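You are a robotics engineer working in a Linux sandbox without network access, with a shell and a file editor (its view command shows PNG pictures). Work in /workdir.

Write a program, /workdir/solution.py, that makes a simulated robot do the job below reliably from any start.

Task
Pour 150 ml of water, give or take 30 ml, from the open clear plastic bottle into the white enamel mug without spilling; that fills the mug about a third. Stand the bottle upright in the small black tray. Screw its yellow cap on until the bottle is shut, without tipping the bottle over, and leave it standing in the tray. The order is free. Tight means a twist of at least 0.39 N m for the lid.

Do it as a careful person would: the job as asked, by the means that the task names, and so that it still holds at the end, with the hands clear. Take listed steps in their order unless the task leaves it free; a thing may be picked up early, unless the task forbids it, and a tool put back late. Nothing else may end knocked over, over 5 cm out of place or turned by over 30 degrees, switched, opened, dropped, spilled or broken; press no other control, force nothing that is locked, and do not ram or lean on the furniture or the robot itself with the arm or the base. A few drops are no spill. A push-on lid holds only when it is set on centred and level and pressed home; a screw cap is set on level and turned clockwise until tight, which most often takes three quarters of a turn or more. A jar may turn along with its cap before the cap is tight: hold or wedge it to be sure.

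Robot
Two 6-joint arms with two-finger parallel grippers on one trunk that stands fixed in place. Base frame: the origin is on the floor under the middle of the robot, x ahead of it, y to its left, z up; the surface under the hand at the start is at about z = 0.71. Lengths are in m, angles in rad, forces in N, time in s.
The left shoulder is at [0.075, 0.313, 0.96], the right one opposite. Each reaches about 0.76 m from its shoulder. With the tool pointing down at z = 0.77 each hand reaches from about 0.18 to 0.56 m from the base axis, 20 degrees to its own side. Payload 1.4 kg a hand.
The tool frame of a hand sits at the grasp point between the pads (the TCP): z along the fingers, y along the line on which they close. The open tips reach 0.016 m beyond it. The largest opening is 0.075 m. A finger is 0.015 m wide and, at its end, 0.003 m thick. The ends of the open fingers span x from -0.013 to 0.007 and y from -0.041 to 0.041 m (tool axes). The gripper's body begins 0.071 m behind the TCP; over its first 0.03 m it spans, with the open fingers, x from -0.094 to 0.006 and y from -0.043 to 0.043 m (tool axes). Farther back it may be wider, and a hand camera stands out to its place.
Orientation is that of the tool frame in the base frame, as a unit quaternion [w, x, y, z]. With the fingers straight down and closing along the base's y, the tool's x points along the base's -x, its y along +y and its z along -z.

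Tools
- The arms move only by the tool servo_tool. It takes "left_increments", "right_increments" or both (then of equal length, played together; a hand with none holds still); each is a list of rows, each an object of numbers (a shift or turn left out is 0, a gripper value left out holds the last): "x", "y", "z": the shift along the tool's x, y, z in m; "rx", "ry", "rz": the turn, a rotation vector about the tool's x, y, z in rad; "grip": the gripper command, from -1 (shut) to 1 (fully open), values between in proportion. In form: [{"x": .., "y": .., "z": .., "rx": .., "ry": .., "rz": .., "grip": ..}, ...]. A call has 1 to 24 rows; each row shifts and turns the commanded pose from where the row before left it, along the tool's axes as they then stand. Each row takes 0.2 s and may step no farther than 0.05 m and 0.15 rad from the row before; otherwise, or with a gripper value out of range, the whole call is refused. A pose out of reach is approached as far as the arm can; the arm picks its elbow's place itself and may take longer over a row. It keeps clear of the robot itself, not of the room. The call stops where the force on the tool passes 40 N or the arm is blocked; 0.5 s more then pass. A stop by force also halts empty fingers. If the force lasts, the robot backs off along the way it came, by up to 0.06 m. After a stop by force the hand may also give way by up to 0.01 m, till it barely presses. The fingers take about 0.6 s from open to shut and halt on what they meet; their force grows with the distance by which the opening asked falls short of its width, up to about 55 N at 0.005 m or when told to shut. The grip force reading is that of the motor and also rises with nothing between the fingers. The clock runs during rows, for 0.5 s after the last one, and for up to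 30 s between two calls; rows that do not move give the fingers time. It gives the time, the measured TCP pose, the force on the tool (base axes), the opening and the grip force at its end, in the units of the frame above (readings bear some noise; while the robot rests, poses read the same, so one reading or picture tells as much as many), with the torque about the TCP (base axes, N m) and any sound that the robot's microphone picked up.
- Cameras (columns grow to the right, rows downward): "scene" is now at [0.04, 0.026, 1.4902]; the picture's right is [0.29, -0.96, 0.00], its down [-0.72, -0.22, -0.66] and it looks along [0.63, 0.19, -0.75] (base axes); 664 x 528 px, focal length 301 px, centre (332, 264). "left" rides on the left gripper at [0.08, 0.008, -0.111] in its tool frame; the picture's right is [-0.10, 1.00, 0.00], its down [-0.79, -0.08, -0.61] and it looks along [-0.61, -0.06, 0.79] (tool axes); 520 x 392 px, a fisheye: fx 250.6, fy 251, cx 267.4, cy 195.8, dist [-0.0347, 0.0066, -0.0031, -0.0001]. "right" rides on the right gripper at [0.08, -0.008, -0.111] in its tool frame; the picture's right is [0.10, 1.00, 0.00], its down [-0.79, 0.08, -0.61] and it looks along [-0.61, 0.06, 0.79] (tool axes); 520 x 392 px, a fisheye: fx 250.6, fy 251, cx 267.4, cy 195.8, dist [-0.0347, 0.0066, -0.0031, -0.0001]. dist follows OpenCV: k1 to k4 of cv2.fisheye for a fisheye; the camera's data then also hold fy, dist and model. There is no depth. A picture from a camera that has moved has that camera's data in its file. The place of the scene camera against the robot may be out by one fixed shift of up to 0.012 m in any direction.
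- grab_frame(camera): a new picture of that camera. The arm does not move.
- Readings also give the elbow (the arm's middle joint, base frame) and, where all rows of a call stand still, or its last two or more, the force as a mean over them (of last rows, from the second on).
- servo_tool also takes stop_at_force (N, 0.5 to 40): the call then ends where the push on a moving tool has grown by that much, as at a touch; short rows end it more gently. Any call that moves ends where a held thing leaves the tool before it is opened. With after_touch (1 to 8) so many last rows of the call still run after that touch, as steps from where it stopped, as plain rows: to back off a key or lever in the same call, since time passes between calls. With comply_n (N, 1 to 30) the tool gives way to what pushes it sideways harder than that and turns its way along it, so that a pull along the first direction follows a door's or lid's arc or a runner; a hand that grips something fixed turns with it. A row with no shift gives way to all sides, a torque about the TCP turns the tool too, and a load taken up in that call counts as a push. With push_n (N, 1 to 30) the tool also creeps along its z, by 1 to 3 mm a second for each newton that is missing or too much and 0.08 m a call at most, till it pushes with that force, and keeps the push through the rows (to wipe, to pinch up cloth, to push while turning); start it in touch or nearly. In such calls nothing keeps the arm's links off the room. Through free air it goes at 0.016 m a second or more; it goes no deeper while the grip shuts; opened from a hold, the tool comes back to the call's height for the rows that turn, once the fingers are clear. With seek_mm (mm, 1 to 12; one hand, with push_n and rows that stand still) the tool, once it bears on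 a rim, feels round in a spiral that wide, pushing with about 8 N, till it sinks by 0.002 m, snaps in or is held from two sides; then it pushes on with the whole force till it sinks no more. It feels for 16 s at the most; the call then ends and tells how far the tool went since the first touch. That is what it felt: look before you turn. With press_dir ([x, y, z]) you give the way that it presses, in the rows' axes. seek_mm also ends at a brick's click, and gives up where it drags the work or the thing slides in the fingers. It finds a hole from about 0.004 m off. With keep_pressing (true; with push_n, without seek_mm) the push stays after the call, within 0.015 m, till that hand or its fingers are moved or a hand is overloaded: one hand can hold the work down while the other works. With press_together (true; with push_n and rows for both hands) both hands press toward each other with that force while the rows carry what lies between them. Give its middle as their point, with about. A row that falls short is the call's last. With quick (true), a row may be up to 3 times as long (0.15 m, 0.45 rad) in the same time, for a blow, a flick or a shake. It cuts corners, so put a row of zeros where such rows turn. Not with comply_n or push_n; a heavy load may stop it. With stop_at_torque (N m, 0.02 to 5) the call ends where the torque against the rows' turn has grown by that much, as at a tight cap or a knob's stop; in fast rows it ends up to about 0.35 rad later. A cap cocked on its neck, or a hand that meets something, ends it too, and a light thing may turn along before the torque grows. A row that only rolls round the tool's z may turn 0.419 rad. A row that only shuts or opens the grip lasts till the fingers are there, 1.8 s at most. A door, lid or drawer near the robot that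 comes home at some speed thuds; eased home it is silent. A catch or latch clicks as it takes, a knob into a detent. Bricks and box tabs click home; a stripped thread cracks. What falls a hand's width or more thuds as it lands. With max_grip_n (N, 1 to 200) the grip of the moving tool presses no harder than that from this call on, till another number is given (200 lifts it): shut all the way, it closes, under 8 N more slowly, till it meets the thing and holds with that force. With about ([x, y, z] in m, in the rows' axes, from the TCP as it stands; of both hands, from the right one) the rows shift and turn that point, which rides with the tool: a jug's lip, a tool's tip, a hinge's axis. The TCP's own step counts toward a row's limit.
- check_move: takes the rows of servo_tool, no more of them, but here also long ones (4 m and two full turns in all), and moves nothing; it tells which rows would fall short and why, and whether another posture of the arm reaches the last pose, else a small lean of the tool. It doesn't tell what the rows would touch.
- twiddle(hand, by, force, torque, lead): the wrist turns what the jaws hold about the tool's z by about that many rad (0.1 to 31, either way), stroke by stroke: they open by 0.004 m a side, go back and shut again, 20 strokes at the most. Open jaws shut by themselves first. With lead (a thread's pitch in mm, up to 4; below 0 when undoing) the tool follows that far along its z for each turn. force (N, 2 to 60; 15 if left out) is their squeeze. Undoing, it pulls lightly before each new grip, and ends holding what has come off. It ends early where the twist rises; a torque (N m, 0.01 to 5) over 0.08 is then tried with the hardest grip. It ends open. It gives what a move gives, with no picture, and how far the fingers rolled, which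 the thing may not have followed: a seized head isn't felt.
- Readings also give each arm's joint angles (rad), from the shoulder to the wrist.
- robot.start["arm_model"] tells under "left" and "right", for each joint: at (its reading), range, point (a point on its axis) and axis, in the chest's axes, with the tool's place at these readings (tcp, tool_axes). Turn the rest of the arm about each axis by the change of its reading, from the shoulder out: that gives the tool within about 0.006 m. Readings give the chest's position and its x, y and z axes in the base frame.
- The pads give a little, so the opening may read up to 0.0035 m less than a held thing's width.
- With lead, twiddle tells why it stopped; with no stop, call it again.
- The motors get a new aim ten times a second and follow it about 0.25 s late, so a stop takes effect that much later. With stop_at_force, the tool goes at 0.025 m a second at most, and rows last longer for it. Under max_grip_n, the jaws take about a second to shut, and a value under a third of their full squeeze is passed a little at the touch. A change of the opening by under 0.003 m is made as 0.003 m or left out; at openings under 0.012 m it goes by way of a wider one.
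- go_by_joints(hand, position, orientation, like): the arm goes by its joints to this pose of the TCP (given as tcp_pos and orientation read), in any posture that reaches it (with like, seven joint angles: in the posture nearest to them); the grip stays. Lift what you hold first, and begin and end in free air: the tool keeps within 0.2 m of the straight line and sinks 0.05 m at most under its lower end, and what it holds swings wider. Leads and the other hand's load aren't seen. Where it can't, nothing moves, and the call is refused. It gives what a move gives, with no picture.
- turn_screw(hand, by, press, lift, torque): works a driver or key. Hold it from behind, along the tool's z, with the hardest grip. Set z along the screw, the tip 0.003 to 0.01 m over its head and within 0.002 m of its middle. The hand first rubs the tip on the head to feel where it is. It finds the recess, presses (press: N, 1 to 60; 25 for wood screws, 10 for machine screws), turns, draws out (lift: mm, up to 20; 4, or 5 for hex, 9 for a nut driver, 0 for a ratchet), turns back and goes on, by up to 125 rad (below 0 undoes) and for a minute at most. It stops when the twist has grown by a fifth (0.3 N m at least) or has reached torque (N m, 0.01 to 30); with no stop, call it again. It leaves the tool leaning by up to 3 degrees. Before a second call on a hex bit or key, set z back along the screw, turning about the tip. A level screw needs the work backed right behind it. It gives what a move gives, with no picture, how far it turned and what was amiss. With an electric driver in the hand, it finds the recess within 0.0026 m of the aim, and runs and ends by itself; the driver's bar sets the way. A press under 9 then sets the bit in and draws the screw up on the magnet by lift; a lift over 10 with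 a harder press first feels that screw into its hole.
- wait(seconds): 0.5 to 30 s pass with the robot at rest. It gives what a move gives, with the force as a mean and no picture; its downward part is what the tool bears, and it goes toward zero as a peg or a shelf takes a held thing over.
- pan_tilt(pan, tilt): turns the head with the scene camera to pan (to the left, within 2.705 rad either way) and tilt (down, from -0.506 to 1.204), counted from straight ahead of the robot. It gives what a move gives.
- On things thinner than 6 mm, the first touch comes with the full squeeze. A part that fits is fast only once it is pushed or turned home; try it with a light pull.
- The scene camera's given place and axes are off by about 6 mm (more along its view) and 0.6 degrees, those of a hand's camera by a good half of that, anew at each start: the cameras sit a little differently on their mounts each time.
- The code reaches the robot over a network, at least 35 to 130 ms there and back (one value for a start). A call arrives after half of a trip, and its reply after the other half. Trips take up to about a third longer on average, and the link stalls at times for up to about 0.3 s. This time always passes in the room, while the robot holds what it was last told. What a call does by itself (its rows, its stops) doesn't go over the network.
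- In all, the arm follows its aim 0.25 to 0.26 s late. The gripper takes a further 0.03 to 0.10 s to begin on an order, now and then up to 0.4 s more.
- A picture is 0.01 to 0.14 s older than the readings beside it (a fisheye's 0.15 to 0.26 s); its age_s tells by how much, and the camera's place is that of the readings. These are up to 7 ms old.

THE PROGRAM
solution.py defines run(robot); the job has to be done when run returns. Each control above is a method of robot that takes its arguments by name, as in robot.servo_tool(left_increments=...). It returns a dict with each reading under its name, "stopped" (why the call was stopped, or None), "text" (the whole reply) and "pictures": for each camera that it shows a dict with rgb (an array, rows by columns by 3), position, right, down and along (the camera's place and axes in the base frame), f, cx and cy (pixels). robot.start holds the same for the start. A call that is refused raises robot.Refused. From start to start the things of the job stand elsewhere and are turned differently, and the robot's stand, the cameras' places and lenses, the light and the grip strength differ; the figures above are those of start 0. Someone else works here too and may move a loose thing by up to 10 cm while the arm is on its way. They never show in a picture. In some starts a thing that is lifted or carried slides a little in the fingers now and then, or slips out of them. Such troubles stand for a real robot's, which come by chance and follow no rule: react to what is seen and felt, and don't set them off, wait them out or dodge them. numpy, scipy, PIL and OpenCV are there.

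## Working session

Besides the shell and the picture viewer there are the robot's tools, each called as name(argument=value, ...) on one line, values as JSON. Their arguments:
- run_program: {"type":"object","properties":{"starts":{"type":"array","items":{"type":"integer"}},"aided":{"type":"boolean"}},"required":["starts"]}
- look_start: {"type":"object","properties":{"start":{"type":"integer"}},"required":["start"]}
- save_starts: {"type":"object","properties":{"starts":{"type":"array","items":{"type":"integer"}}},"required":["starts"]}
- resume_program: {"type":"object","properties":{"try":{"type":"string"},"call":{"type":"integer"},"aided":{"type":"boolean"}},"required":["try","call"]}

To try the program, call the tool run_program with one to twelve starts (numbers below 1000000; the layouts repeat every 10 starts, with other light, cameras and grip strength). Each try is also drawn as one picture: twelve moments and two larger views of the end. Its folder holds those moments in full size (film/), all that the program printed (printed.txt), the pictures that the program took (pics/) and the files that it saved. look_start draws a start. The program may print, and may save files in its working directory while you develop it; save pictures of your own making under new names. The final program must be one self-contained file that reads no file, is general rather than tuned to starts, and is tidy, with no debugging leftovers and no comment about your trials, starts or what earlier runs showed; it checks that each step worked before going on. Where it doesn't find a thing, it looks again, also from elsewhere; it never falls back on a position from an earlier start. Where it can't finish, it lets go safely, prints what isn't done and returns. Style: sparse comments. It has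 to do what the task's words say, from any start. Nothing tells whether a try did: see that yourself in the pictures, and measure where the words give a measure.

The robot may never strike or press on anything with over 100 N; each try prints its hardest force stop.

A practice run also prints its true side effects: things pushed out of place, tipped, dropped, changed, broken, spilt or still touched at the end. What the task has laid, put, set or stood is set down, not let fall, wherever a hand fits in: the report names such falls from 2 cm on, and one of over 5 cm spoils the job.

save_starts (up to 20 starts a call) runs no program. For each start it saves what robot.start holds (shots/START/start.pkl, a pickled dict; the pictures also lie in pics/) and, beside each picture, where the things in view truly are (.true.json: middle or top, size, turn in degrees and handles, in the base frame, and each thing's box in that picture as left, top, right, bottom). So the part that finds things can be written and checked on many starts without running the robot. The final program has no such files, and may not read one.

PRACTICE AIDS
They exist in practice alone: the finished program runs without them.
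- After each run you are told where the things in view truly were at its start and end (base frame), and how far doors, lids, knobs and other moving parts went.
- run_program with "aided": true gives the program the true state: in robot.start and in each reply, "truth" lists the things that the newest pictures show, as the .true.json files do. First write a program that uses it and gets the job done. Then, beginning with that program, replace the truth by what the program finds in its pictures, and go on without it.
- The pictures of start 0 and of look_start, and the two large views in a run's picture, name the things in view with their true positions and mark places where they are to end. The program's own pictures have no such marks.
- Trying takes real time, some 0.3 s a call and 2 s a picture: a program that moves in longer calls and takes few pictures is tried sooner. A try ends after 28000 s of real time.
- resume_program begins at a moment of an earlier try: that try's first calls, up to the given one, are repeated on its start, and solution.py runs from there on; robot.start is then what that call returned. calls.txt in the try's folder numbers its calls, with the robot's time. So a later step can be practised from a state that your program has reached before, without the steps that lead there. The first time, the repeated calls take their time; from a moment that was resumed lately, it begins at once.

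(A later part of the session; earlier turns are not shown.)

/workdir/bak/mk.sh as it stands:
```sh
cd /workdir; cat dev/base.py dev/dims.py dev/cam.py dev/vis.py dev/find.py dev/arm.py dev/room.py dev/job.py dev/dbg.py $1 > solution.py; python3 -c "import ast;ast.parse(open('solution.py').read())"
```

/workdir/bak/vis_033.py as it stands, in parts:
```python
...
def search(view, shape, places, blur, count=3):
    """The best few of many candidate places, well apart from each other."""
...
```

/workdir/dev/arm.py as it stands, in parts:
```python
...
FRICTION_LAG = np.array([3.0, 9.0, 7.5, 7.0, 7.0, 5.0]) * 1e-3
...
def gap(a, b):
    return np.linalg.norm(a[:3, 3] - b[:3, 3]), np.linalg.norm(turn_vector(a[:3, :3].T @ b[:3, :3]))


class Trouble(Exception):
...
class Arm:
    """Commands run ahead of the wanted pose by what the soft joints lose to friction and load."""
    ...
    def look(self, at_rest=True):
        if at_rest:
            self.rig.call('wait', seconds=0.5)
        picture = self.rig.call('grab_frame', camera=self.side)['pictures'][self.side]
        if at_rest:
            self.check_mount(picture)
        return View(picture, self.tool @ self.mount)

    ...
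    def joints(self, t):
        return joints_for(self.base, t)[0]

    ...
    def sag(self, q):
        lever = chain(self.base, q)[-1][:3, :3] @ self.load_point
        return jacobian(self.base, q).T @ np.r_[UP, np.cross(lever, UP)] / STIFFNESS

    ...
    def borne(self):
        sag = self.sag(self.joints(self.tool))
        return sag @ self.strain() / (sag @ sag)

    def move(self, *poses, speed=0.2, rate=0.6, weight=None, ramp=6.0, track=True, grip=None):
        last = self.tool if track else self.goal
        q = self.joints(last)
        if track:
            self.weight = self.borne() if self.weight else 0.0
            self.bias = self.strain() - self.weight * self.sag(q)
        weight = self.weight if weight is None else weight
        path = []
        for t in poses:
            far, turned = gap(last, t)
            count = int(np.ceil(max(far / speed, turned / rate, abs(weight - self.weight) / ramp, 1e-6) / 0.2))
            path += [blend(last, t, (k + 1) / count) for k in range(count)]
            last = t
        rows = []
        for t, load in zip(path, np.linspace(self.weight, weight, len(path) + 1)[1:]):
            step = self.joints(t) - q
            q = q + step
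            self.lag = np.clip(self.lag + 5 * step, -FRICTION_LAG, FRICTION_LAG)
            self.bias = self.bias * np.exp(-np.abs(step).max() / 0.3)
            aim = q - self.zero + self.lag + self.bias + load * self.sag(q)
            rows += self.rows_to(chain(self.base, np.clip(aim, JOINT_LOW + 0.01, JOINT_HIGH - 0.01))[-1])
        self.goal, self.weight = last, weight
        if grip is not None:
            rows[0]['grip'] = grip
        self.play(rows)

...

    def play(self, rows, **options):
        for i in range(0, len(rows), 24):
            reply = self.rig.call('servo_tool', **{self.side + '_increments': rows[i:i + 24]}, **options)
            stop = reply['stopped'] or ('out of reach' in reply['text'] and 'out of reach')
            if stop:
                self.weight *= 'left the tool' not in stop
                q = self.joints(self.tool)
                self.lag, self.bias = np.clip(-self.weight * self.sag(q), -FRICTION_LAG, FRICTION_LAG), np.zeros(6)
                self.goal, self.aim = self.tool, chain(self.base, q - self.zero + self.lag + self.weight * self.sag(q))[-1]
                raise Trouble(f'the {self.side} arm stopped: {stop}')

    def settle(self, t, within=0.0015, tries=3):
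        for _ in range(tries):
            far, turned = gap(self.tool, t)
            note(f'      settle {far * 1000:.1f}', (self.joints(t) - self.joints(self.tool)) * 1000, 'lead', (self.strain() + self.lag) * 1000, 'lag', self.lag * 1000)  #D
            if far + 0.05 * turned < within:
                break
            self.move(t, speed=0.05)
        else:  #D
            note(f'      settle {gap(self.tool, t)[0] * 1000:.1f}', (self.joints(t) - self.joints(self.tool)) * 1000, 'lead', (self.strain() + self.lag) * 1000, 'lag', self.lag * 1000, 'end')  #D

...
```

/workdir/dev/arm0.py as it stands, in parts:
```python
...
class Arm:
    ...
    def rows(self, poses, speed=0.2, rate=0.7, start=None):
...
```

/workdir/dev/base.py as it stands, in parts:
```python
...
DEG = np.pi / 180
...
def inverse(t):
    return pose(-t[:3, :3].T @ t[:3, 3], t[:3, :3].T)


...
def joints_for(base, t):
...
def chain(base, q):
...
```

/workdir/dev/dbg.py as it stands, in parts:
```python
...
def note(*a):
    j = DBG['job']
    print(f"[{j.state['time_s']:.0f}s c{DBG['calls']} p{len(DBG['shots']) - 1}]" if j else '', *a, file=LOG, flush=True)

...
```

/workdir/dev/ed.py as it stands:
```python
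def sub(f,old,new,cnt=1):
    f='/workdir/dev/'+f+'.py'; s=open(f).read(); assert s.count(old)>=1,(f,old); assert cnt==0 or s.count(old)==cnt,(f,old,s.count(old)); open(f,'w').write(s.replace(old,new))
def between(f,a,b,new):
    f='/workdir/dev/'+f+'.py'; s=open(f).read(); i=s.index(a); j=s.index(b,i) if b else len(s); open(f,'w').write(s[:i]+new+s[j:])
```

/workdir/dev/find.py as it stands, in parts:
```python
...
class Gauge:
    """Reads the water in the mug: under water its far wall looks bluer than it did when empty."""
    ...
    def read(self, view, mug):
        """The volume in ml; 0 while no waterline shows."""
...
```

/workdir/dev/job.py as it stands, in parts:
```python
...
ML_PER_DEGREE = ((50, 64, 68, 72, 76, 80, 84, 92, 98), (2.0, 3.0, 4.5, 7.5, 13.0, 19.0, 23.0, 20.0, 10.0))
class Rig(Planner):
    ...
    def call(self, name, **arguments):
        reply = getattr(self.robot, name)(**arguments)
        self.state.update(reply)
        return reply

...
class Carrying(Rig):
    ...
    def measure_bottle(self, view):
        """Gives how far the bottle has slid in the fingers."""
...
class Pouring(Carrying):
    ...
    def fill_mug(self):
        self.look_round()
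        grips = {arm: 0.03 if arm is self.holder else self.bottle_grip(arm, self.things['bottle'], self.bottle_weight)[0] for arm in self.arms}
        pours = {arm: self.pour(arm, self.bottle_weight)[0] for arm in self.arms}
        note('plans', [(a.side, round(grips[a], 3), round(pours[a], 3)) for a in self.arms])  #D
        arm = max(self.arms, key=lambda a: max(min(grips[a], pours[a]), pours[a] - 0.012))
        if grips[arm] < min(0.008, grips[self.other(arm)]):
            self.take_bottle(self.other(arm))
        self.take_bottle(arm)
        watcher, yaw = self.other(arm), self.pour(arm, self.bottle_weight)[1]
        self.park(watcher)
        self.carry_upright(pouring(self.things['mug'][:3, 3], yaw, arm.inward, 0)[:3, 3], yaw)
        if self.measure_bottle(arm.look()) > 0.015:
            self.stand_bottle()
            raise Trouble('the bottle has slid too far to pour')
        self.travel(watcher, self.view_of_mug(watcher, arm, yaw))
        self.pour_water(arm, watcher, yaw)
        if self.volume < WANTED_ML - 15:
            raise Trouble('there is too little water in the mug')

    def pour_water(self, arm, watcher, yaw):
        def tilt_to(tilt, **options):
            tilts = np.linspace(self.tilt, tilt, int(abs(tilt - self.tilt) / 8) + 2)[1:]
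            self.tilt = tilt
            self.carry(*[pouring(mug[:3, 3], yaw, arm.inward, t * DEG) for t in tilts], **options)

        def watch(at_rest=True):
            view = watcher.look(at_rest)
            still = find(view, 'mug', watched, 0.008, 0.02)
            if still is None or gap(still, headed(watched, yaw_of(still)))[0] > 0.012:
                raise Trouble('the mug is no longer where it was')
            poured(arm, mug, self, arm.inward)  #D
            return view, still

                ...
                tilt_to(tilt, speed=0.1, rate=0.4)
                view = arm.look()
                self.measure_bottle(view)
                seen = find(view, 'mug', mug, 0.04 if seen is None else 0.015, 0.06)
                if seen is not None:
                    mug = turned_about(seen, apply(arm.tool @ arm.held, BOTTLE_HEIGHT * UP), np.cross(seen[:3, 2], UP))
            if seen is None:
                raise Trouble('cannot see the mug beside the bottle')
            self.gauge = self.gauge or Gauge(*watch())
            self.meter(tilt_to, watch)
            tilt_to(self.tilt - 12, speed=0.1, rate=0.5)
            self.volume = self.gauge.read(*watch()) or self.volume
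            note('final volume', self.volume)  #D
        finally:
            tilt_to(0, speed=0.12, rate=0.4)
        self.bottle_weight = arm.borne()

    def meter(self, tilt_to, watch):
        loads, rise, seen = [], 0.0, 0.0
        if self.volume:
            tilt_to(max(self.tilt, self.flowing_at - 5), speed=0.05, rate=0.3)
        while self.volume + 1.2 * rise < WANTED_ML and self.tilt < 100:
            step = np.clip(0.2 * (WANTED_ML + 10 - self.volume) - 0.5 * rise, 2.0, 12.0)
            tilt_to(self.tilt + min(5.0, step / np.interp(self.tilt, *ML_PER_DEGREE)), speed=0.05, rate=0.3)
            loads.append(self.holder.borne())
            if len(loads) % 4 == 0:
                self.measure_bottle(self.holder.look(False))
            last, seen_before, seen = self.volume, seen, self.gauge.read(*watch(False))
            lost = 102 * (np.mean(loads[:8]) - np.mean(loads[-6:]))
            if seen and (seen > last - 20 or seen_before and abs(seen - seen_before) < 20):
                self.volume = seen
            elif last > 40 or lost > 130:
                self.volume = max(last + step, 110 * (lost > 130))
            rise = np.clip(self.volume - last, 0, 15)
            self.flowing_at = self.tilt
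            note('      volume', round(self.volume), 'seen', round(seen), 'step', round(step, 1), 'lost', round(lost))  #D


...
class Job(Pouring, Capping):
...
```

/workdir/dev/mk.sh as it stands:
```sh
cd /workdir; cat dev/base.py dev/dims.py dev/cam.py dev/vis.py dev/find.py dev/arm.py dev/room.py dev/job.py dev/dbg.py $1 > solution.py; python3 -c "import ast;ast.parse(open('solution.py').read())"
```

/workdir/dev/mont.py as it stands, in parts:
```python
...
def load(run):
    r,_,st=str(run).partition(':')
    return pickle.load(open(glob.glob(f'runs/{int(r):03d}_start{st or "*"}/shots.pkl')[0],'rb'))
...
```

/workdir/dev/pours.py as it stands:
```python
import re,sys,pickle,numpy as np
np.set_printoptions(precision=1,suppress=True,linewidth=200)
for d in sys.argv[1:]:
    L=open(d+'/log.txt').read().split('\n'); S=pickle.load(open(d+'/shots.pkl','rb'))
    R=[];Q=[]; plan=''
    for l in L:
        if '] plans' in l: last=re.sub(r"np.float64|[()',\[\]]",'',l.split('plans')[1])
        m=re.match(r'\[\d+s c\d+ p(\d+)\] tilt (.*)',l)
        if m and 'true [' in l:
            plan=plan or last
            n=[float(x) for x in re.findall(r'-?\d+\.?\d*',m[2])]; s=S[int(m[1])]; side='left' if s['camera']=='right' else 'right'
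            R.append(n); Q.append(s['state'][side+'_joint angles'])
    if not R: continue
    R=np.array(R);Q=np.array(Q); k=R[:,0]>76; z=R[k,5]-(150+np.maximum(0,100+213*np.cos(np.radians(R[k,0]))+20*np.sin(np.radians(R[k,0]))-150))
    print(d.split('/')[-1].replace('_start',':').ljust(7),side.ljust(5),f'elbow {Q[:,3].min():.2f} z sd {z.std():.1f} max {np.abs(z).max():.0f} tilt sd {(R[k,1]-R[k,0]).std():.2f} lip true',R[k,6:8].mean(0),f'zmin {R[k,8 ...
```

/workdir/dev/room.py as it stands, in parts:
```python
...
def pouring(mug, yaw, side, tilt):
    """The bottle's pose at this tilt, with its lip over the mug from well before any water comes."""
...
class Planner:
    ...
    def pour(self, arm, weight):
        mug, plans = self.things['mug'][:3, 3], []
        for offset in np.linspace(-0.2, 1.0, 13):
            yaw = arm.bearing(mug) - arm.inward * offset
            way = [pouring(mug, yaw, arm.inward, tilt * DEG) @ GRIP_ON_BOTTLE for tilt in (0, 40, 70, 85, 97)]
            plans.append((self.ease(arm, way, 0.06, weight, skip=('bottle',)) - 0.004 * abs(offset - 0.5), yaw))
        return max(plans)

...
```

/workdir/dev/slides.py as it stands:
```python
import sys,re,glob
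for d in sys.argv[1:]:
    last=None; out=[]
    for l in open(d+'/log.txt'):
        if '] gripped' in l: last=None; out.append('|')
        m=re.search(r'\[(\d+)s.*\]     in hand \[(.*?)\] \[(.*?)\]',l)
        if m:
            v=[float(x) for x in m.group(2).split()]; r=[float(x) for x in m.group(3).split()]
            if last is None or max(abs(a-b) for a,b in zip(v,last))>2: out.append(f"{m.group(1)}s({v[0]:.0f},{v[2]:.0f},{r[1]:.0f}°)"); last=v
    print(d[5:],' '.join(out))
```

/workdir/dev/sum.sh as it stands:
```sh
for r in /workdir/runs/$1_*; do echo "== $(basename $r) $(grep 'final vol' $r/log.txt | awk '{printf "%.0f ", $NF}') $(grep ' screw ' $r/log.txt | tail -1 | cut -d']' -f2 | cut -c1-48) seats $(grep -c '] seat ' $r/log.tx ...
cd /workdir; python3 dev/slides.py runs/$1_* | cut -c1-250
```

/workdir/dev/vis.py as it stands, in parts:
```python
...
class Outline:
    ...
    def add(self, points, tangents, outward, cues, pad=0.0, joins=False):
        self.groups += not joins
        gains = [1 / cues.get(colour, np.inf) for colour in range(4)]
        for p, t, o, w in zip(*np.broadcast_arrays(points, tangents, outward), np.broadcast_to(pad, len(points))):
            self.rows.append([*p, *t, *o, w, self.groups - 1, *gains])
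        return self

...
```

```bash
cd /workdir; python3 - <<'EOF'
import pickle,numpy as np
np.set_printoptions(precision=3,suppress=True,linewidth=200)
S=pickle.load(open('runs/035_start69/shots.pkl','rb'))
for i in range(78,90):
    s=S[i]['state']; print(i,round(s['time_s'],1),np.array(s['left_joint angles']),s['left_tcp_pos'],S[i]['tag'])
EOF
grep -v "level\|mount\|scan\|volume" runs/035_start69/log.txt | grep -B3 -A6 "!! short" | cut -c1-200; sed -n 255,266p runs/035_start69/calls.txt; grep "screwing\|cap grip " runs/035_start69/log.txt | cut -c1-120; python3 -c "
import pickle;s=pickle.load(open('/workdir/shots/0/start.pkl','rb'));print(s['arm_model']['left']['range'])"
```

```text
78 331.6 [0.709 0.538 0.    1.351 0.572 1.923 0.469] [0.4838, -0.0123, 0.9587] cap ring 
79 335.6 [0.705 0.546 0.    1.332 0.588 1.922 0.471] [0.4854, -0.0121, 0.9587] cap ring 
80 339.6 [0.651 0.492 0.    1.442 0.445 1.703 0.188] [0.4895, -0.0101, 0.9581] cap ring 
81 342.1 [0.621 0.476 0.    1.475 0.401 1.567 0.028] [0.4901, -0.0102, 0.9587] cap ring 
82 344.6 [ 0.595  0.475  0.     1.492  0.407  1.45  -0.131] [0.4869, -0.0059, 0.9529] cap ring 
83 369.7 [-0.511 -0.447  0.     2.178  0.728  1.255 -0.391] [0.3176, 0.4034, 1.008] capped bottle tray mug 
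84 380.4 [0.899 0.201 0.    1.747 0.581 2.054 0.665] [0.3686, -0.0023, 0.9735] capped bottle 
85 383.0 [0.901 0.201 0.    1.682 0.656 2.059 0.674] [0.3681, -0.0021, 0.9884] capped bottle 
86 389.9 [0.901 0.201 0.    1.681 0.656 2.059 0.674] [0.3685, -0.0025, 0.9892] capped bottle 
87 393.2 [0.901 0.201 0.    1.681 0.656 2.059 0.674] [0.3686, -0.0026, 0.9895] capped bottle 
88 398.5 [0.902 0.199 0.    1.679 0.656 2.059 0.674] [0.3684, -0.003, 0.99] label 
89 400.8 [0.902 0.199 0.    1.679 0.656 2.061 0.674] [0.3684, -0.0031, 0.9902] label 
[345s c257 p82] screw 37 T 0.1 ex -0.10 hold 0.01 w 0.0304 z 936.1
[346s c258 p82] screw 47 T 0.1 ex -0.10 hold 0.06 w 0.0304 z 934.9
[347s c259 p82] screw 57 T 0.17 ex -0.03 hold -0.02 w 0.0304 z 934.8
[350s c261 p82] !! short ["left hand out of reach, approached as far as the arm can: row 1 (row 1: the arm can't take that pose from this posture; short by 0.0 m and 0.052 rad)"]
[369s c272 p82] TROUBLE the left arm stopped: out of reach
[370s c274 p83] screwing 0.044518439848348614 68.50916877839342 -6.177222374008822 59.99999999999999
[380s c277 p84]   capped bottle [494.56  -1.94 843.81] moved [-3.05 -0.96  0.31] sup [0.96 1.   0.69 0.9  0.81 0.89] stray 0.1
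[380s c277 p84] align left [23.78  4.94 -7.55] [ 4.08 -0.24  1.01]
[383s c280 p85]   capped bottle [498.2   -1.68 843.03] moved [ 0.59 -0.71 -0.47] sup [0.96 0.99 0.66 0.85 0.83 0.88] stray 0.1
[383s c280 p85] align left [21.67  5.81 -8.12] [ 3.86 -0.04  1.02]
255 343.5 s servo_tool
256 344.6 s wait
257 344.7 s grab_frame
258 345.9 s servo_tool
259 347.0 s servo_tool
260 348.2 s servo_tool
261 349.6 s servo_tool
262 350.4 s servo_tool
263 351.3 s servo_tool
264 352.7 s servo_tool
265 353.9 s servo_tool
266 357.8 s servo_tool
[237s c180 p60] cap grip 0.0289528024488034 -18.21148701813338 49.0
[253s c186 p62] cap grip 0.027905604897606802 -19.816713627409438 46.0
[263s c189 p63] cap grip 0.0289528024488034 -21.46244954976897 49.0
[285s c208 p68] screwing 0.04554395102393195 67.95234658115173 -7.1087094108878315 59.99999999999999
[370s c274 p83] screwing 0.044518439848348614 68.50916877839342 -6.177222374008822 59.99999999999999
[[-2.58309, 3.01942], [-1.53589, 2.05949], [0.0, 0.0], [0.03491, 3.05433], [-1.53589, 1.53589], [0.03491, 3.10669], [-2.05949, 2.05949]]
```

```bash
cd /workdir; cat > /tmp/e.py <<'EOF'
exec(open('/workdir/dev/ed.py').read())
sub('arm',"""            far, turned = gap(last, t)
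            count = int(np.ceil(max(far / speed, turned / rate, abs(weight - self.weight) / ramp, 1e-6) / 0.2))
""","""            far, turned = gap(last, t)
            turned = max(turned, *np.abs(self.joints(t) - self.joints(last))[:4])
            count = int(np.ceil(max(far / speed, turned / rate, abs(weight - self.weight) / ramp, 1e-6) / 0.2))
""")
between('arm',"    def play(self","    def settle(",'''    def play(self, rows, **options):
        for i in range(0, len(rows), 24):
            reply = self.rig.call('servo_tool', **{self.side + '_increments': rows[i:i + 24]}, **options)
            stop = reply['stopped'] or ''
            if stop or 'out of reach' in reply['text']:
                self.weight *= 'left the tool' not in stop
                q = self.joints(self.tool)
                self.lag, self.bias = np.clip(-self.weight * self.sag(q), -FRICTION_LAG, FRICTION_LAG), np.zeros(6)
                self.goal, self.aim = self.tool, chain(self.base, q - self.zero + self.lag + self.weight * self.sag(q))[-1]
                if stop or 'x' in rows[i]:
                    raise Trouble(f'the {self.side} arm {stop or "cannot get there"}')

''')
sub('job',"""            tilt_to(self.tilt + min(5.0, step / np.interp(self.tilt, *ML_PER_DEGREE)), speed=0.05, rate=0.3)
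            loads.append(self.holder.borne())
            if len(loads) % 4 == 0:
                self.measure_bottle(self.holder.look(False))
""","""            astray = gap(arm.tool, arm.goal)[0] > 0.007
            tilt_to(self.tilt + min(5.0, step / np.interp(self.tilt, *ML_PER_DEGREE)), speed=0.05, rate=0.3, track=astray)
            loads.append(arm.borne())
            if len(loads) % 4 == 0:
                self.measure_bottle(arm.look(False))
""")
sub('job',"loads, rise, seen = [], 0.0, 0.0","arm, loads, rise, seen = self.holder, [], 0.0, 0.0")
sub('job',"""            self.gauge = self.gauge or Gauge(*watch())
""","""            reach = joints_for(arm.base, pouring(mug[:3, 3], yaw, arm.inward, 85 * DEG) @ inverse(arm.held))[1]
            note('reach', reach)  #D
            if reach < 0.007 and arm not in self.doubted:
                self.doubted.add(arm)
                raise Trouble(f'the mug is rather far for the {arm.side} arm')
            self.gauge = self.gauge or Gauge(*watch())
""")
sub('job',"pours = {arm: self.pour(arm, self.bottle_weight)[0] for arm in self.arms}","pours = {arm: self.pour(arm, self.bottle_weight)[0] - 0.01 * (arm in self.doubted) for arm in self.arms}")
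EOF
python3 /tmp/e.py; sh dev/mk.sh; grep -v "level\|mount\|scan\|settle\|volume" runs/035_start65/log.txt | grep -B7 "seems to have\|meets some" | cut -c1-170
```

```text
[68s c40 p11]   ring [ 456.67   48.07 1013.31] moved [ 5.94 -2.44  0.09] sup [0.86] stray 0.3
[68s c40 p11] align left [33.48 12.57 -2.59] [ 4.32 -1.81  0.92]
[70s c41 p11] over tray left [452.67  46.04 867.87] err [ 0.3   0.31 -2.29] W 3.88 lead 43 w 0.0592 ('true', [0.44, 0.041, 0.863], 2)
[72s c42 p11] over tray left [458.95  40.83 850.79] err [ 6.58 -4.9  20.62] W 0.83 lead 24 w 0.0592 ('true', [0.447, 0.036, 0.847], 4)
[74s c43 p11] touch left [467.79  34.5  847.1 ] err [ 8.83 -6.32 27.09] W -4.57 lead 17 w 0.0592 ('true', [0.456, 0.029, 0.845], 8)
[75s c45 p12]   held bottle [17.32  0.32 -1.42] moved [ 0.32 -0.04 -1.06] sup [0.84 0.93 0.96] stray 0.1
[75s c45 p12]     in hand [  3.74  -0.21 106.98] [-0.06  4.26  0.36]
[78s c46 p12] TROUBLE the bottle meets something above the floor of the tray
--
[309s c240 p85] align right [37.08 -1.19 -2.95] [3.73 1.45 1.41]
[312s c243 p86]   bottle [556.12  41.   844.4 ] moved [ 2.8  -1.68  0.9 ] sup [0.91 0.55 0.9  0.88] stray 0.2
[312s c243 p86] align right [34.93 -0.64 -4.51] [3.7  1.68 1.5 ]
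[313s c245 p87]   cap [ 6.26 -0.    9.31] moved [ 1.62  0.16 -2.28] sup [1.   0.63 0.61] stray 0.2
[313s c245 p87]     cap in hand True [-4.19  0.03  1.6 ] [ 0.34 -1.94  0.01]
[321s c249 p88]   bottle [532.04  40.01 851.95] moved [-21.28  -2.67   8.45] sup [0.65 0.94 0.93 0.79] stray 0.5
[321s c249 p88] align left [45.27 13.61  0.69] [ 6.05 -0.71  1.44]
[321s c249 p88] TROUBLE the bottle seems to have been moved
```

```bash
cd /workdir; cat > dev/e14.py <<'EOF'

# exercise the rare branches: put the cap down again; take a crooked cap off
INJ = set()
_measure = Job.measure_cap
def measure_cap(self, arm, view, spread, lean):
    seen = _measure(self, arm, view, spread, lean)
    if lean == 0.15 and 'down' not in INJ:
        INJ.add('down'); note('INJECT cap slid'); return False
    return seen
Job.measure_cap = measure_cap
_read = Arm.read
def read(self, name):
    v = _read(self, name)
    if name == 'wrist_torque' and self is self.rig.screwer and self.rig.cap_on and self.rig.screwed > 1.7 and 'crooked' not in INJ:
        INJ.add('crooked'); note('INJECT crooked'); return [0, 0, 0.9]
    return v
Arm.read = read
EOF
sh dev/mk.sh dev/e14.py
```

```text
(no output)
```

run_program(starts=[70,73,77,74], aided=true)

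```text
start 70: the program ran to its end; ended at 656 s after 535 calls; force stops 0; side effects: none; picture: runs/036_start70/film.png
truly, at the start (base frame, m): water bottle middle [0.539, 0.193, 0.816], turned -158.0 degrees; enamel mug middle [0.624, -0.088, 0.75], turned -89.0 degrees; small tray middle [0.489, -0.07, 0.725], turned 99.0 degrees; scrap scale tare button middle [0.429, -0.32, 0.729], slid to -0.0 (shut 0.0, open 0.002); scrap scale middle [0.515, -0.265, 0.719], turned -90.0 degrees; finished copper bundle middle [0.5, -0.46, 0.737], turned -105.0 degrees; copper bin middle [0.52, -0.455, 0.752], turned -90.0 degrees; finished copper bundle middle [0.585, -0.45, 0.737], turned -80.0 degrees; copper wire ball middle [0.421, 0.487, 0.728], turned -62.0 degrees; plain winding frame middle [0.5, 0.581, 0.791], turned -53.0 degrees; plastic bin middle [0.52, -0.625, 0.752], turned -90.0 degrees; nearly stripped stator middle [0.533, 0.606, 0.791], turned -53.0 degrees; pliers handle middle [0.769, -0.212, 0.721], turned to 0.0 degrees (shut 0.0, open 32.0); copper wire middle [0.557, 0.544, 0.771]; terminal winding frame middle [0.566, 0.631, 0.792], turned -53.0 degrees; lid middle [0.62, 0.03, 0.716], turned -90.0 degrees
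truly, at the end (base frame, m): water bottle middle [0.487, -0.072, 0.82], turned 133.0 degrees; enamel mug middle [0.624, -0.088, 0.75], turned -89.0 degrees; small tray middle [0.488, -0.071, 0.725], turned 100.0 degrees; scrap scale tare button middle [0.429, -0.32, 0.729], slid to -0.0 (shut 0.0, open 0.002); copper wire ball middle [0.421, 0.487, 0.728], turned -62.0 degrees; finished copper bundle middle [0.5, -0.46, 0.737], turned -105.0 degrees; plain winding frame middle [0.5, 0.581, 0.791], turned -53.0 degrees; copper bin middle [0.52, -0.455, 0.752], turned -90.0 degrees; copper wire middle [0.557, 0.544, 0.771]; nearly stripped stator middle [0.533, 0.606, 0.791], turned -53.0 degrees; lid middle [0.487, -0.072, 0.924], turned 64.0 degrees; scrap scale middle [0.515, -0.265, 0.719], turned -90.0 degrees; finished copper bundle middle [0.585, -0.45, 0.737], turned -80.0 degrees; terminal winding frame middle [0.566, 0.631, 0.792], turned -53.0 degrees; plastic bin middle [0.52, -0.625, 0.752], turned -90.0 degrees
truly, parts that move: scrap scale tare button slides from 0 (shut) to 2 (open) mm: -0 at the start, -0 to -0 on the way, -0 at the end; pliers handle turns from 0 (shut) to 32 (open) degrees: 0 at the start, 0 to 0 on the way, 0 at the end
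Trouble: the cap has slid in the fingers.
Trouble: the cap went on crooked.
Done: about 175 ml are in the mug and the shut bottle stands in the tray.

start 73: the program ran to its end; ended at 611 s after 510 calls; force stops 0; side effects: none; picture: runs/036_start73/film.png
truly, at the start (base frame, m): water bottle middle [0.538, 0.203, 0.816], turned 133.0 degrees; enamel mug middle [0.687, -0.024, 0.75], turned -93.0 degrees; small tray middle [0.516, 0.005, 0.725], turned -34.0 degrees; scrap scale tare button middle [0.479, -0.27, 0.729], slid to -0.0 (shut 0.0, open 0.002); finished copper bundle middle [0.55, -0.41, 0.737], turned -105.0 degrees; scrap scale middle [0.565, -0.215, 0.719], turned -90.0 degrees; copper bin middle [0.57, -0.405, 0.752], turned -90.0 degrees; finished copper bundle middle [0.635, -0.4, 0.737], turned -80.0 degrees; plastic bin middle [0.57, -0.575, 0.752], turned -90.0 degrees
truly, at the end (base frame, m): water bottle middle [0.513, -0.004, 0.82], turned 67.0 degrees; enamel mug middle [0.687, -0.024, 0.75], turned -93.0 degrees; small tray middle [0.512, 0.003, 0.725], turned -35.0 degrees; scrap scale tare button middle [0.479, -0.27, 0.729], slid to -0.0 (shut 0.0, open 0.002); copper wire ball middle [0.471, 0.537, 0.728], turned -62.0 degrees; finished copper bundle middle [0.55, -0.41, 0.737], turned -105.0 degrees; copper bin middle [0.57, -0.405, 0.752], turned -90.0 degrees; plain winding frame middle [0.55, 0.631, 0.791], turned -53.0 degrees; plastic bin middle [0.57, -0.575, 0.752], turned -90.0 degrees; finished copper bundle middle [0.635, -0.4, 0.737], turned -80.0 degrees; copper wire middle [0.607, 0.594, 0.771]; scrap scale middle [0.565, -0.215, 0.719], turned -90.0 degrees; nearly stripped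 stator middle [0.583, 0.656, 0.791], turned -53.0 degrees; lid middle [0.513, -0.004, 0.924], turned 70.0 degrees
truly, parts that move: scrap scale tare button slides from 0 (shut) to 2 (open) mm: -0 at the start, -0 to -0 on the way, -0 at the end; pliers handle turns from 0 (shut) to 32 (open) degrees: 0 at the start, 0 to 0 on the way, 0 at the end
Trouble: the left arm stopped in row 3 (left hand): the held thing left the tool; the commanded pose is now the measured one.
Trouble: the cap has slid in the fingers.
Trouble: the cap went on crooked.
Done: about 163 ml are in the mug and the shut bottle stands in the tray.

start 77: the program ran to its end; ended at 583 s after 484 calls; force stops 0; side effects: none; picture: runs/036_start77/film.png
truly, at the start (base frame, m): water bottle middle [0.533, 0.28, 0.816], turned 174.0 degrees; enamel mug middle [0.72, -0.045, 0.75], turned -90.0 degrees; small tray middle [0.525, 0.017, 0.725], turned 59.0 degrees; scrap scale tare button middle [0.479, -0.27, 0.729], slid to -0.0 (shut 0.0, open 0.002); finished copper bundle middle [0.55, -0.41, 0.737], turned -105.0 degrees; scrap scale middle [0.565, -0.215, 0.719], turned -90.0 degrees; copper bin middle [0.57, -0.405, 0.752], turned -90.0 degrees; finished copper bundle middle [0.635, -0.4, 0.737], turned -80.0 degrees; plastic bin middle [0.57, -0.575, 0.752], turned -90.0 degrees; copper wire ball middle [0.471, 0.537, 0.728], turned -62.0 degrees; plain winding frame middle [0.55, 0.631, 0.791], turned -53.0 degrees
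truly, at the end (base frame, m): water bottle middle [0.518, 0.021, 0.82], turned 69.0 degrees; enamel mug middle [0.72, -0.045, 0.75], turned -90.0 degrees; small tray middle [0.523, 0.016, 0.725], turned 59.0 degrees; scrap scale tare button middle [0.479, -0.27, 0.729], slid to -0.0 (shut 0.0, open 0.002); finished copper bundle middle [0.55, -0.41, 0.737], turned -105.0 degrees; copper wire ball middle [0.471, 0.537, 0.728], turned -62.0 degrees; copper bin middle [0.57, -0.405, 0.752], turned -90.0 degrees; plain winding frame middle [0.55, 0.631, 0.791], turned -53.0 degrees; plastic bin middle [0.57, -0.575, 0.752], turned -90.0 degrees; finished copper bundle middle [0.635, -0.4, 0.737], turned -80.0 degrees; scrap scale middle [0.565, -0.215, 0.719], turned -90.0 degrees; copper wire middle [0.607, 0.594, 0.771]; lid middle [0.518, 0.021, 0.924], turned 55.0 degrees; nearly stripped stator middle [0.583, 0.656, 0.791], turned -53.0 degrees
truly, parts that move: scrap scale tare button slides from 0 (shut) to 2 (open) mm: -0 at the start, -0 to -0 on the way, -0 at the end; pliers handle turns from 0 (shut) to 32 (open) degrees: 0 at the start, 0 to 0 on the way, 0 at the end
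Trouble: the cap has slid in the fingers.
Trouble: the cap went on crooked.
Done: about 155 ml are in the mug and the shut bottle stands in the tray.

start 74: the program ran to its end; ended at 567 s after 430 calls; force stops 0; side effects: none; picture: runs/036_start74/film.png
truly, at the start (base frame, m): water bottle middle [0.651, -0.007, 0.816], turned 175.0 degrees; enamel mug middle [0.72, -0.195, 0.75], turned -90.0 degrees; small tray middle [0.507, 0.011, 0.725], turned -1.0 degrees; scrap scale tare button middle [0.479, -0.42, 0.729], slid to -0.0 (shut 0.0, open 0.002); scrap scale middle [0.565, -0.365, 0.719], turned -90.0 degrees; finished copper bundle middle [0.55, -0.56, 0.737], turned -105.0 degrees; copper bin middle [0.57, -0.555, 0.752], turned -90.0 degrees; finished copper bundle middle [0.635, -0.55, 0.737], turned -80.0 degrees; lid middle [0.67, -0.07, 0.716], turned -90.0 degrees
truly, at the end (base frame, m): water bottle middle [0.509, 0.012, 0.82], turned 73.0 degrees; enamel mug middle [0.72, -0.195, 0.75], turned -90.0 degrees; small tray middle [0.51, 0.006, 0.725], turned -1.0 degrees; copper wire ball middle [0.471, 0.387, 0.728], turned -62.0 degrees; scrap scale tare button middle [0.479, -0.42, 0.729], slid to -0.0 (shut 0.0, open 0.002); plain winding frame middle [0.55, 0.481, 0.791], turned -53.0 degrees; nearly stripped stator middle [0.583, 0.506, 0.791], turned -53.0 degrees; copper wire middle [0.607, 0.444, 0.771]; terminal winding frame middle [0.616, 0.531, 0.792], turned -53.0 degrees; scrap scale middle [0.565, -0.365, 0.719], turned -90.0 degrees; finished copper bundle middle [0.55, -0.56, 0.737], turned -105.0 degrees; copper bin middle [0.57, -0.555, 0.752], turned -90.0 degrees; lid middle [0.509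, 0.012, 0.924], turned 131.0 degrees
truly, parts that move: scrap scale tare button slides from 0 (shut) to 2 (open) mm: -0 at the start, -0 to -0 on the way, -0 at the end; pliers handle turns from 0 (shut) to 32 (open) degrees: 0 at the start, 0 to 0 on the way, 0 at the end
Trouble: the cap has slid in the fingers.
Trouble: the cap went on crooked.
Done: about 160 ml are in the mug and the shut bottle stands in the tray.
```

```bash
cd /workdir; python3 dev/pours.py runs/036* | cut -c1-150; sh dev/sum.sh 036 | grep "==\|!!" | cut -c1-150; cat > dev/vols.py <<'EOF'
import re,sys
for d in sys.argv[1:]:
    out=[]
    for l in open(d+'/log.txt'):
        m=re.search(r'\] tilt ([\d.]+) read ([\d.]+)',l)
        if m: t=m
        m=re.search(r'volume (\d+) seen (\d+)',l)
        if m and int(m[1]): out.append(f'{t[1]}/{t[2]}:{m[2]}')
        m=re.search(r'final volume ([\d.]+)',l)
        if m: out.append(f'=>{float(m[1]):.0f}')
    print(d.split('/')[-1].replace('_start',':'),' '.join(out))
EOF
python3 dev/vols.py runs/036* runs/034_start54
```

```text
036:70  left  elbow 1.10 z sd 3.0 max 8 tilt sd 0.44 lip true [-7.  14.9] zmin 144 n 31  left 0.028 0.019 right -0.009 0.02
036:73  left  elbow 0.61 z sd 5.0 max 8 tilt sd 0.69 lip true [-9.3 13.7] zmin 144 n 28  left 0.028 0.011 right -0.009 0.019
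036:74  right elbow 1.28 z sd 2.8 max 8 tilt sd 0.24 lip true [ -7.  -12.6] zmin 148 n 30  left -0.0 -0.074 right -0.002 0.019
036:77  right elbow 0.66 z sd 2.9 max 8 tilt sd 0.31 lip true [ -6.6 -13.1] zmin 144 n 33  left 0.028 -0.006 right -0.037 0.011
== 036_start70 175   screw 268 T 0.64 ex 0.53 hold -0.45 w 0.0304 z  seats 46
== 036_start73 163   screw 272 T 0.78 ex 0.66 hold -0.56 w 0.0307 z  seats 35
== 036_start74 160   screw 265 T 0.72 ex 0.62 hold -0.54 w 0.0306 z  seats 7
== 036_start77 155   screw 282 T 0.72 ex 0.61 hold -0.52 w 0.0308 z  seats 21
036:70 80.2/80.1:19 80.8/80.4:32 81.4/81.3:34 82.0/81.6:41 82.5/82.2:51 83.1/82.4:56 83.6/83.0:61 84.2/83.7:75 84.6/84.4:85 85.0/84.7:97 85.3/84.7:109 85.5/84.6:109 86.0/85.6:119 86.1/85.5:124 86.3/86.4:133 86.4/87.0:141 86.5/87.4:150 =>175
036:73 79.5/79.9:7 80.2/80.4:5 80.8/80.4:19 81.4/81.6:32 82.0/81.6:39 82.5/81.9:51 83.1/82.7:58 83.6/83.1:68 84.2/83.5:78 84.7/85.3:87 85.1/85.8:107 85.3/86.1:121 85.3/86.1:131 85.4/86.7:138 85.5/86.4:153 =>163
036:74 82.0/82.1:39 82.5/82.8:53 83.1/83.2:63 83.6/83.7:70 84.2/84.2:87 84.5/84.7:97 84.8/84.8:107 85.1/84.8:107 85.6/85.4:116 85.7/85.5:129 85.8/85.5:138 85.9/85.5:136 86.1/86.0:148 =>160
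036:77 84.2/84.0:51 84.7/84.6:58 85.2/85.2:56 85.8/86.4:68 86.3/87.0:90 86.6/87.0:99 86.9/87.5:107 87.2/87.3:109 87.7/87.9:119 87.8/88.4:124 88.0/88.4:131 88.1/88.4:141 =>155
034:54 80.8/80.5:15 81.4/81.9:24 82.0/81.4:24 82.5/82.8:27 83.1/82.9:44 83.6/84.0:51 84.2/84.1:63 84.7/84.4:78 85.1/85.0:87 85.5/85.8:85 86.1/86.1:102 86.3/86.5:109 86.6/86.1:143 =>141
```

```bash
cd /workdir; python3 dev/vols.py $(ls -d runs/028* runs/03[2456]* | grep -v 032_start36) | python3 -c "
import sys,numpy as np
for l in sys.stdin:
    w=l.split(); k=[i for i,x in enumerate(w) if x.startswith('=>')]
    for i in k:
        v=[int(x.split(':')[1]) for x in w[max(i-4,1):i] if ':' in x]; print(w[0],v,int(w[i][2:])-v[-1],end=' | ')
"; echo; grep "seat \|INJECT\|TROUBLE\|screwing" runs/036_start70/log.txt | cut -d']' -f2- | sed "s/'true', array//" | cut -c1-90 | head -52 | paste - - | column -t -s$'\t'
```

```text
028:20 [124, 133, 131, 148] 10 | 028:23 [133, 136, 141, 153] 2 | 028:24 [129, 138, 141, 146] 7 | 028:27 [116, 129, 131, 141] 12 | 028:29 [126, 119, 124, 136] 12 | 028:31 [116, 119, 126, 138] 10 | 032:30 [131, 138, 141, 148] 12 | 032:32 [129, 136, 133, 148] 2 | 032:33 [129, 131, 138, 148] 15 | 032:34 [87, 90, 87, 90] 9 | 032:34 [131, 138, 141, 146] 9 | 032:35 [133, 138, 143, 153] 10 | 032:37 [131, 138, 141, 148] 10 | 032:38 [99, 109, 121, 136] 7 | 032:39 [129, 131, 138, 146] 14 | 032:41 [131, 133, 133, 148] 12 | 034:36 [126, 131, 136, 148] 12 | 034:38 [121, 129, 131, 146] 12 | 034:41 [133, 138, 143, 148] 10 | 034:46 [136, 136, 141, 150] 10 | 034:54 [85, 102, 109, 143] -2 | 034:56 [121, 119, 126, 141] 14 | 035:60 [121, 121, 131, 141] 12 | 035:61 [121, 133, 131, 146] 12 | 035:62 [116, 119, 131, 143] 15 | 035:65 [119, 126, 136, 143] 7 | 035:67 [116, 126, 131, 141] 12 | 035:69 [148, 160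] -2 | 036:70 [124, 133, 141, 150] 25 | 036:73 [121, 131, 138, 153] 10 | 036:74 [129, 138, 136, 148] 12 | 036:77 [119, 124, 131, 141] 14 | bash: column: command not found
```

```bash
cd /workdir; ls dev bak; wc -l dev/{base,dims,cam,vis,find,arm,room,job,dbg}.py; grep "seat \|INJECT\|TROUBLE" runs/036_start70/log.txt | cut -c1-220
```

```text
bak:
arm.py
arm0.py
arm_024.py
arm_033.py
base.py
cal.py
cal2.py
cal3.py
cal4.py
cam.py
cam_032.py
d.py
dbg.py
dims.py
e1.py
e10.py
e2.py
e3.py
e4.py
e5.py
e6.py
e7.py
e8.py
e9.py
ex.py
find.py
find_032.py
find_033.py
job.py
job_024.py
job_028.py
job_033.py
job_mid.py
kin0.py
lib.py
mk.sh
mkr.sh
mont.py
pl.sh
q.py
reach.py
rig0.py
room.py
room_033.py
t1.py
t10.py
t11.py
t12.py
t13.py
t14.py
t15.py
t16.py
t2.py
t3.py
t4.py
t5.py
t6.py
t7.py
t8.py
t9.py
t9b.py
v.py
vis.py
vis_023.py
vis_032.py
vis_033.py

dev:
arm.py
arm0.py
base.py
cal.pkl
cal.py
cal2.pkl
cal2.py
cal3.py
cal4.py
cam.py
d.py
dbg.py
dims.py
e1.py
e10.py
e11.py
e12.py
e13.py
e14.py
e2.py
e3.py
e4.py
e5.py
e6.py
e7.py
e8.py
e9.py
ed.py
ex.py
final.py
find.py
job.py
kin0.py
last.py
lib.py
m0.png
m1.png
mk.sh
mkr.sh
mkset.py
mont.py
moved.py
pl.sh
pours.py
q.py
reach.py
reg.py
rig0.py
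room.py
sc.py
seats.py
set.pkl
slides.py
sum.sh
sups.py
t1.py
t10.py
t11.py
t12.py
t13.py
t14.py
t15.py
t16.py
t17.py
t18.py
t19.py
t2.py
t20.py
t21.py
t22.py
t23.py
t24.py
t25.py
t26.py
t27.py
t28.py
t28s.py
t29.py
t3.py
t30.py
t31.py
t4.py
t5.py
t6.py
t7.py
t8.py
t9.py
t9b.py
v.py
vis.py
vols.py
weigh.py
   92 dev/base.py
   11 dev/dims.py
   74 dev/cam.py
  261 dev/vis.py
   93 dev/find.py
  172 dev/arm.py
  204 dev/room.py
  603 dev/job.py
   75 dev/dbg.py
 1585 total
[189s c164 p64] INJECT cap slid
[202s c171 p64] TROUBLE the cap has slid in the fingers
[274s c218 p78] seat [-3.33  4.66] h 243.1 z 976.5 ('true', array([-1.26,  3.8 ]), 245, 2, 0)
[278s c222 p79] seat [ 2.79 -1.11] h 214.1 z 947.2 ('true', array([ 3.48, -0.95]), 215, 2, 0)
[282s c226 p80] seat [-0.31  1.65] h 216.8 z 950.5 ('true', array([1.58, 1.58]), 219, 1, 0)
[286s c230 p81] seat [ 0.65 -1.08] h 219.0 z 952.2 ('true', array([ 1.58, -1.58]), 220, 1, 0)
[290s c234 p82] seat [-0.28 -2.4 ] h 212.2 z 944.3 ('true', array([ 1.9 , -2.53]), 213, 1, 0)
[293s c237 p83] seat [-0.59 -2.39] h 211.9 z 943.9 ('true', array([ 2.21, -3.48]), 213, 1, 0)
[295s c240 p84] seat [ 2.41 -1.18] h 212.6 z 943.5 ('true', array([ 2.84, -2.22]), 213, 2, 0)
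[302s c245 p85] seat [-1.09  7.64] h 218.5 z 952.0 ('true', array([0.64, 7.59]), 219, 1, 0)
[306s c249 p86] seat [-0.13 -0.65] h 219.8 z 953.7 ('true', array([ 2.21, -0.32]), 221, 1, 0)
[310s c253 p87] seat [2.24 0.48] h 219.7 z 953.1 ('true', array([4.11, 0.31]), 220, 1, 0)
[314s c257 p88] seat [ 5.32 -2.74] h 212.3 z 944.2 ('true', array([ 6.64, -4.11]), 213, 2, 0)
[317s c260 p89] seat [ 2.77 -2.15] h 212.1 z 943.7 ('true', array([ 4.43, -3.8 ]), 213, 2, 0)
[319s c263 p90] seat [1.93 0.98] h 212.1 z 943.6 ('true', array([ 3.48, -0.95]), 213, 2, 0)
[326s c268 p91] seat [-1.23  3.02] h 219.0 z 952.8 ('true', array([0.32, 2.21]), 220, 2, 0)
[330s c272 p92] seat [-2.25  1.05] h 219.3 z 952.6 ('true', array([-1.26,  0.63]), 220, 1, 0)
[334s c276 p93] seat [-1.67 -1.44] h 211.9 z 944.0 ('true', array([-0.32, -2.21]), 212, 2, 0)
[336s c279 p94] seat [-3.41 -0.92] h 211.2 z 943.3 ('true', array([-0.95, -3.48]), 212, 2, 0)
[339s c282 p95] seat [-1.41 -1.71] h 212.4 z 943.2 ('true', array([-0.95, -3.48]), 212, 2, 0)
[345s c287 p96] seat [-1.02  5.38] h 217.4 z 951.1 ('true', array([0.63, 4.43]), 218, 2, 0)
[349s c291 p97] seat [ 0.53 -0.77] h 221.1 z 954.6 ('true', array([ 2.53, -1.27]), 222, 1, 0)
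[353s c295 p98] seat [-0.7  -2.04] h 211.6 z 944.4 ('true', array([ 2.21, -3.48]), 213, 2, 0)
[356s c298 p99] seat [-0.27 -2.66] h 211.7 z 943.6 ('true', array([ 1.58, -4.74]), 213, 1, 0)
[358s c301 p100] seat [ 0.66 -2.19] h 212.2 z 943.2 ('true', array([ 1.58, -4.74]), 213, 2, 0)
[365s c306 p101] seat [-0.23  6.33] h 216.3 z 950.0 ('true', array([1.27, 5.69]), 217, 2, 0)
[369s c310 p102] seat [3.84 0.89] h 218.6 z 952.0 ('true', array([5.06, 0.63]), 219, 1, 0)
[373s c314 p103] seat [ 5.65 -1.42] h 212.2 z 944.3 ('true', array([ 7.27, -2.85]), 214, 1, 0)
[376s c317 p104] seat [ 5.02 -1.84] h 211.8 z 943.7 ('true', array([ 6.64, -4.11]), 213, 2, 0)
[378s c320 p105] seat [ 5.24 -1.95] h 212.9 z 943.6 ('true', array([ 5.37, -3.48]), 213, 2, 0)
[385s c325 p106] seat [0.28 6.23] h 218.9 z 952.9 ('true', array([2.22, 6.01]), 220, 1, 0)
[389s c329 p107] seat [-4.19  0.75] h 219.6 z 953.3 ('true', array([-2.21,  0.32]), 220, 1, 0)
[393s c333 p108] seat [-3.85  0.6 ] h 211.1 z 943.7 ('true', array([-1.9 , -0.63]), 213, 2, 0)
[396s c336 p109] seat [-2.28  1.21] h 205.3 z 937.5 ('true', array([-0.32, -2.21]), 206, 1, 1)
[420s c358 p111] INJECT crooked
[478s c392 p114] TROUBLE the cap went on crooked
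[512s c417 p122] seat [-7.05  3.99] h 243.2 z 974.3 ('true', array([-4.61,  3.27]), 244, 1, 0)
[516s c421 p123] seat [ 2.39 -1.05] h 213.2 z 944.4 ('true', array([ 3.29, -1.47]), 213, 2, 0)
[522s c425 p124] seat [0.82 0.51] h 218.3 z 949.0 ('true', array([1.97, 0.33]), 218, 2, 0)
[526s c429 p125] seat [-1.32 -2.02] h 212.6 z 942.4 ('true', array([-0.48, -3.13]), 213, 2, 0)
[528s c432 p126] seat [-3.72 -1.87] h 212.0 z 942.3 ('true', array([-1.47, -3.29]), 213, 2, 0)
[530s c435 p127] seat [ 0.31 -1.45] h 212.4 z 942.1 ('true', array([ 1.66, -3.78]), 214, 2, 0)
[537s c440 p128] seat [3.85 6.69] h 217.6 z 949.2 ('true', array([5.08, 5.93]), 219, 2, 0)
[543s c444 p129] seat [ 2.41 -0.35] h 217.7 z 948.8 ('true', array([ 3.13, -0.48]), 219, 2, 0)
[547s c448 p130] seat [-0.6  -2.15] h 212.4 z 942.7 ('true', array([ 1.66, -3.78]), 214, 2, 0)
[549s c451 p131] seat [-1.68 -2.56] h 211.8 z 942.3 ('true', array([ 1.66, -3.78]), 214, 1, 0)
[552s c454 p132] seat [ 5.59 -0.21] h 211.6 z 942.2 ('true', array([ 8.56, -2.6 ]), 214, 2, 0)
[559s c459 p133] seat [4.84 5.79] h 220.0 z 951.6 ('true', array([7.05, 6.27]), 221, 2, 0)
[564s c463 p134] seat [-3.24  0.21] h 219.1 z 950.8 ('true', array([0., 0.]), 221, 2, 0)
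[568s c467 p135] seat [-0.9   0.39] h 206.1 z 936.3 ('true', array([ 0.17, -0.99]), 206, 1, 0)
```

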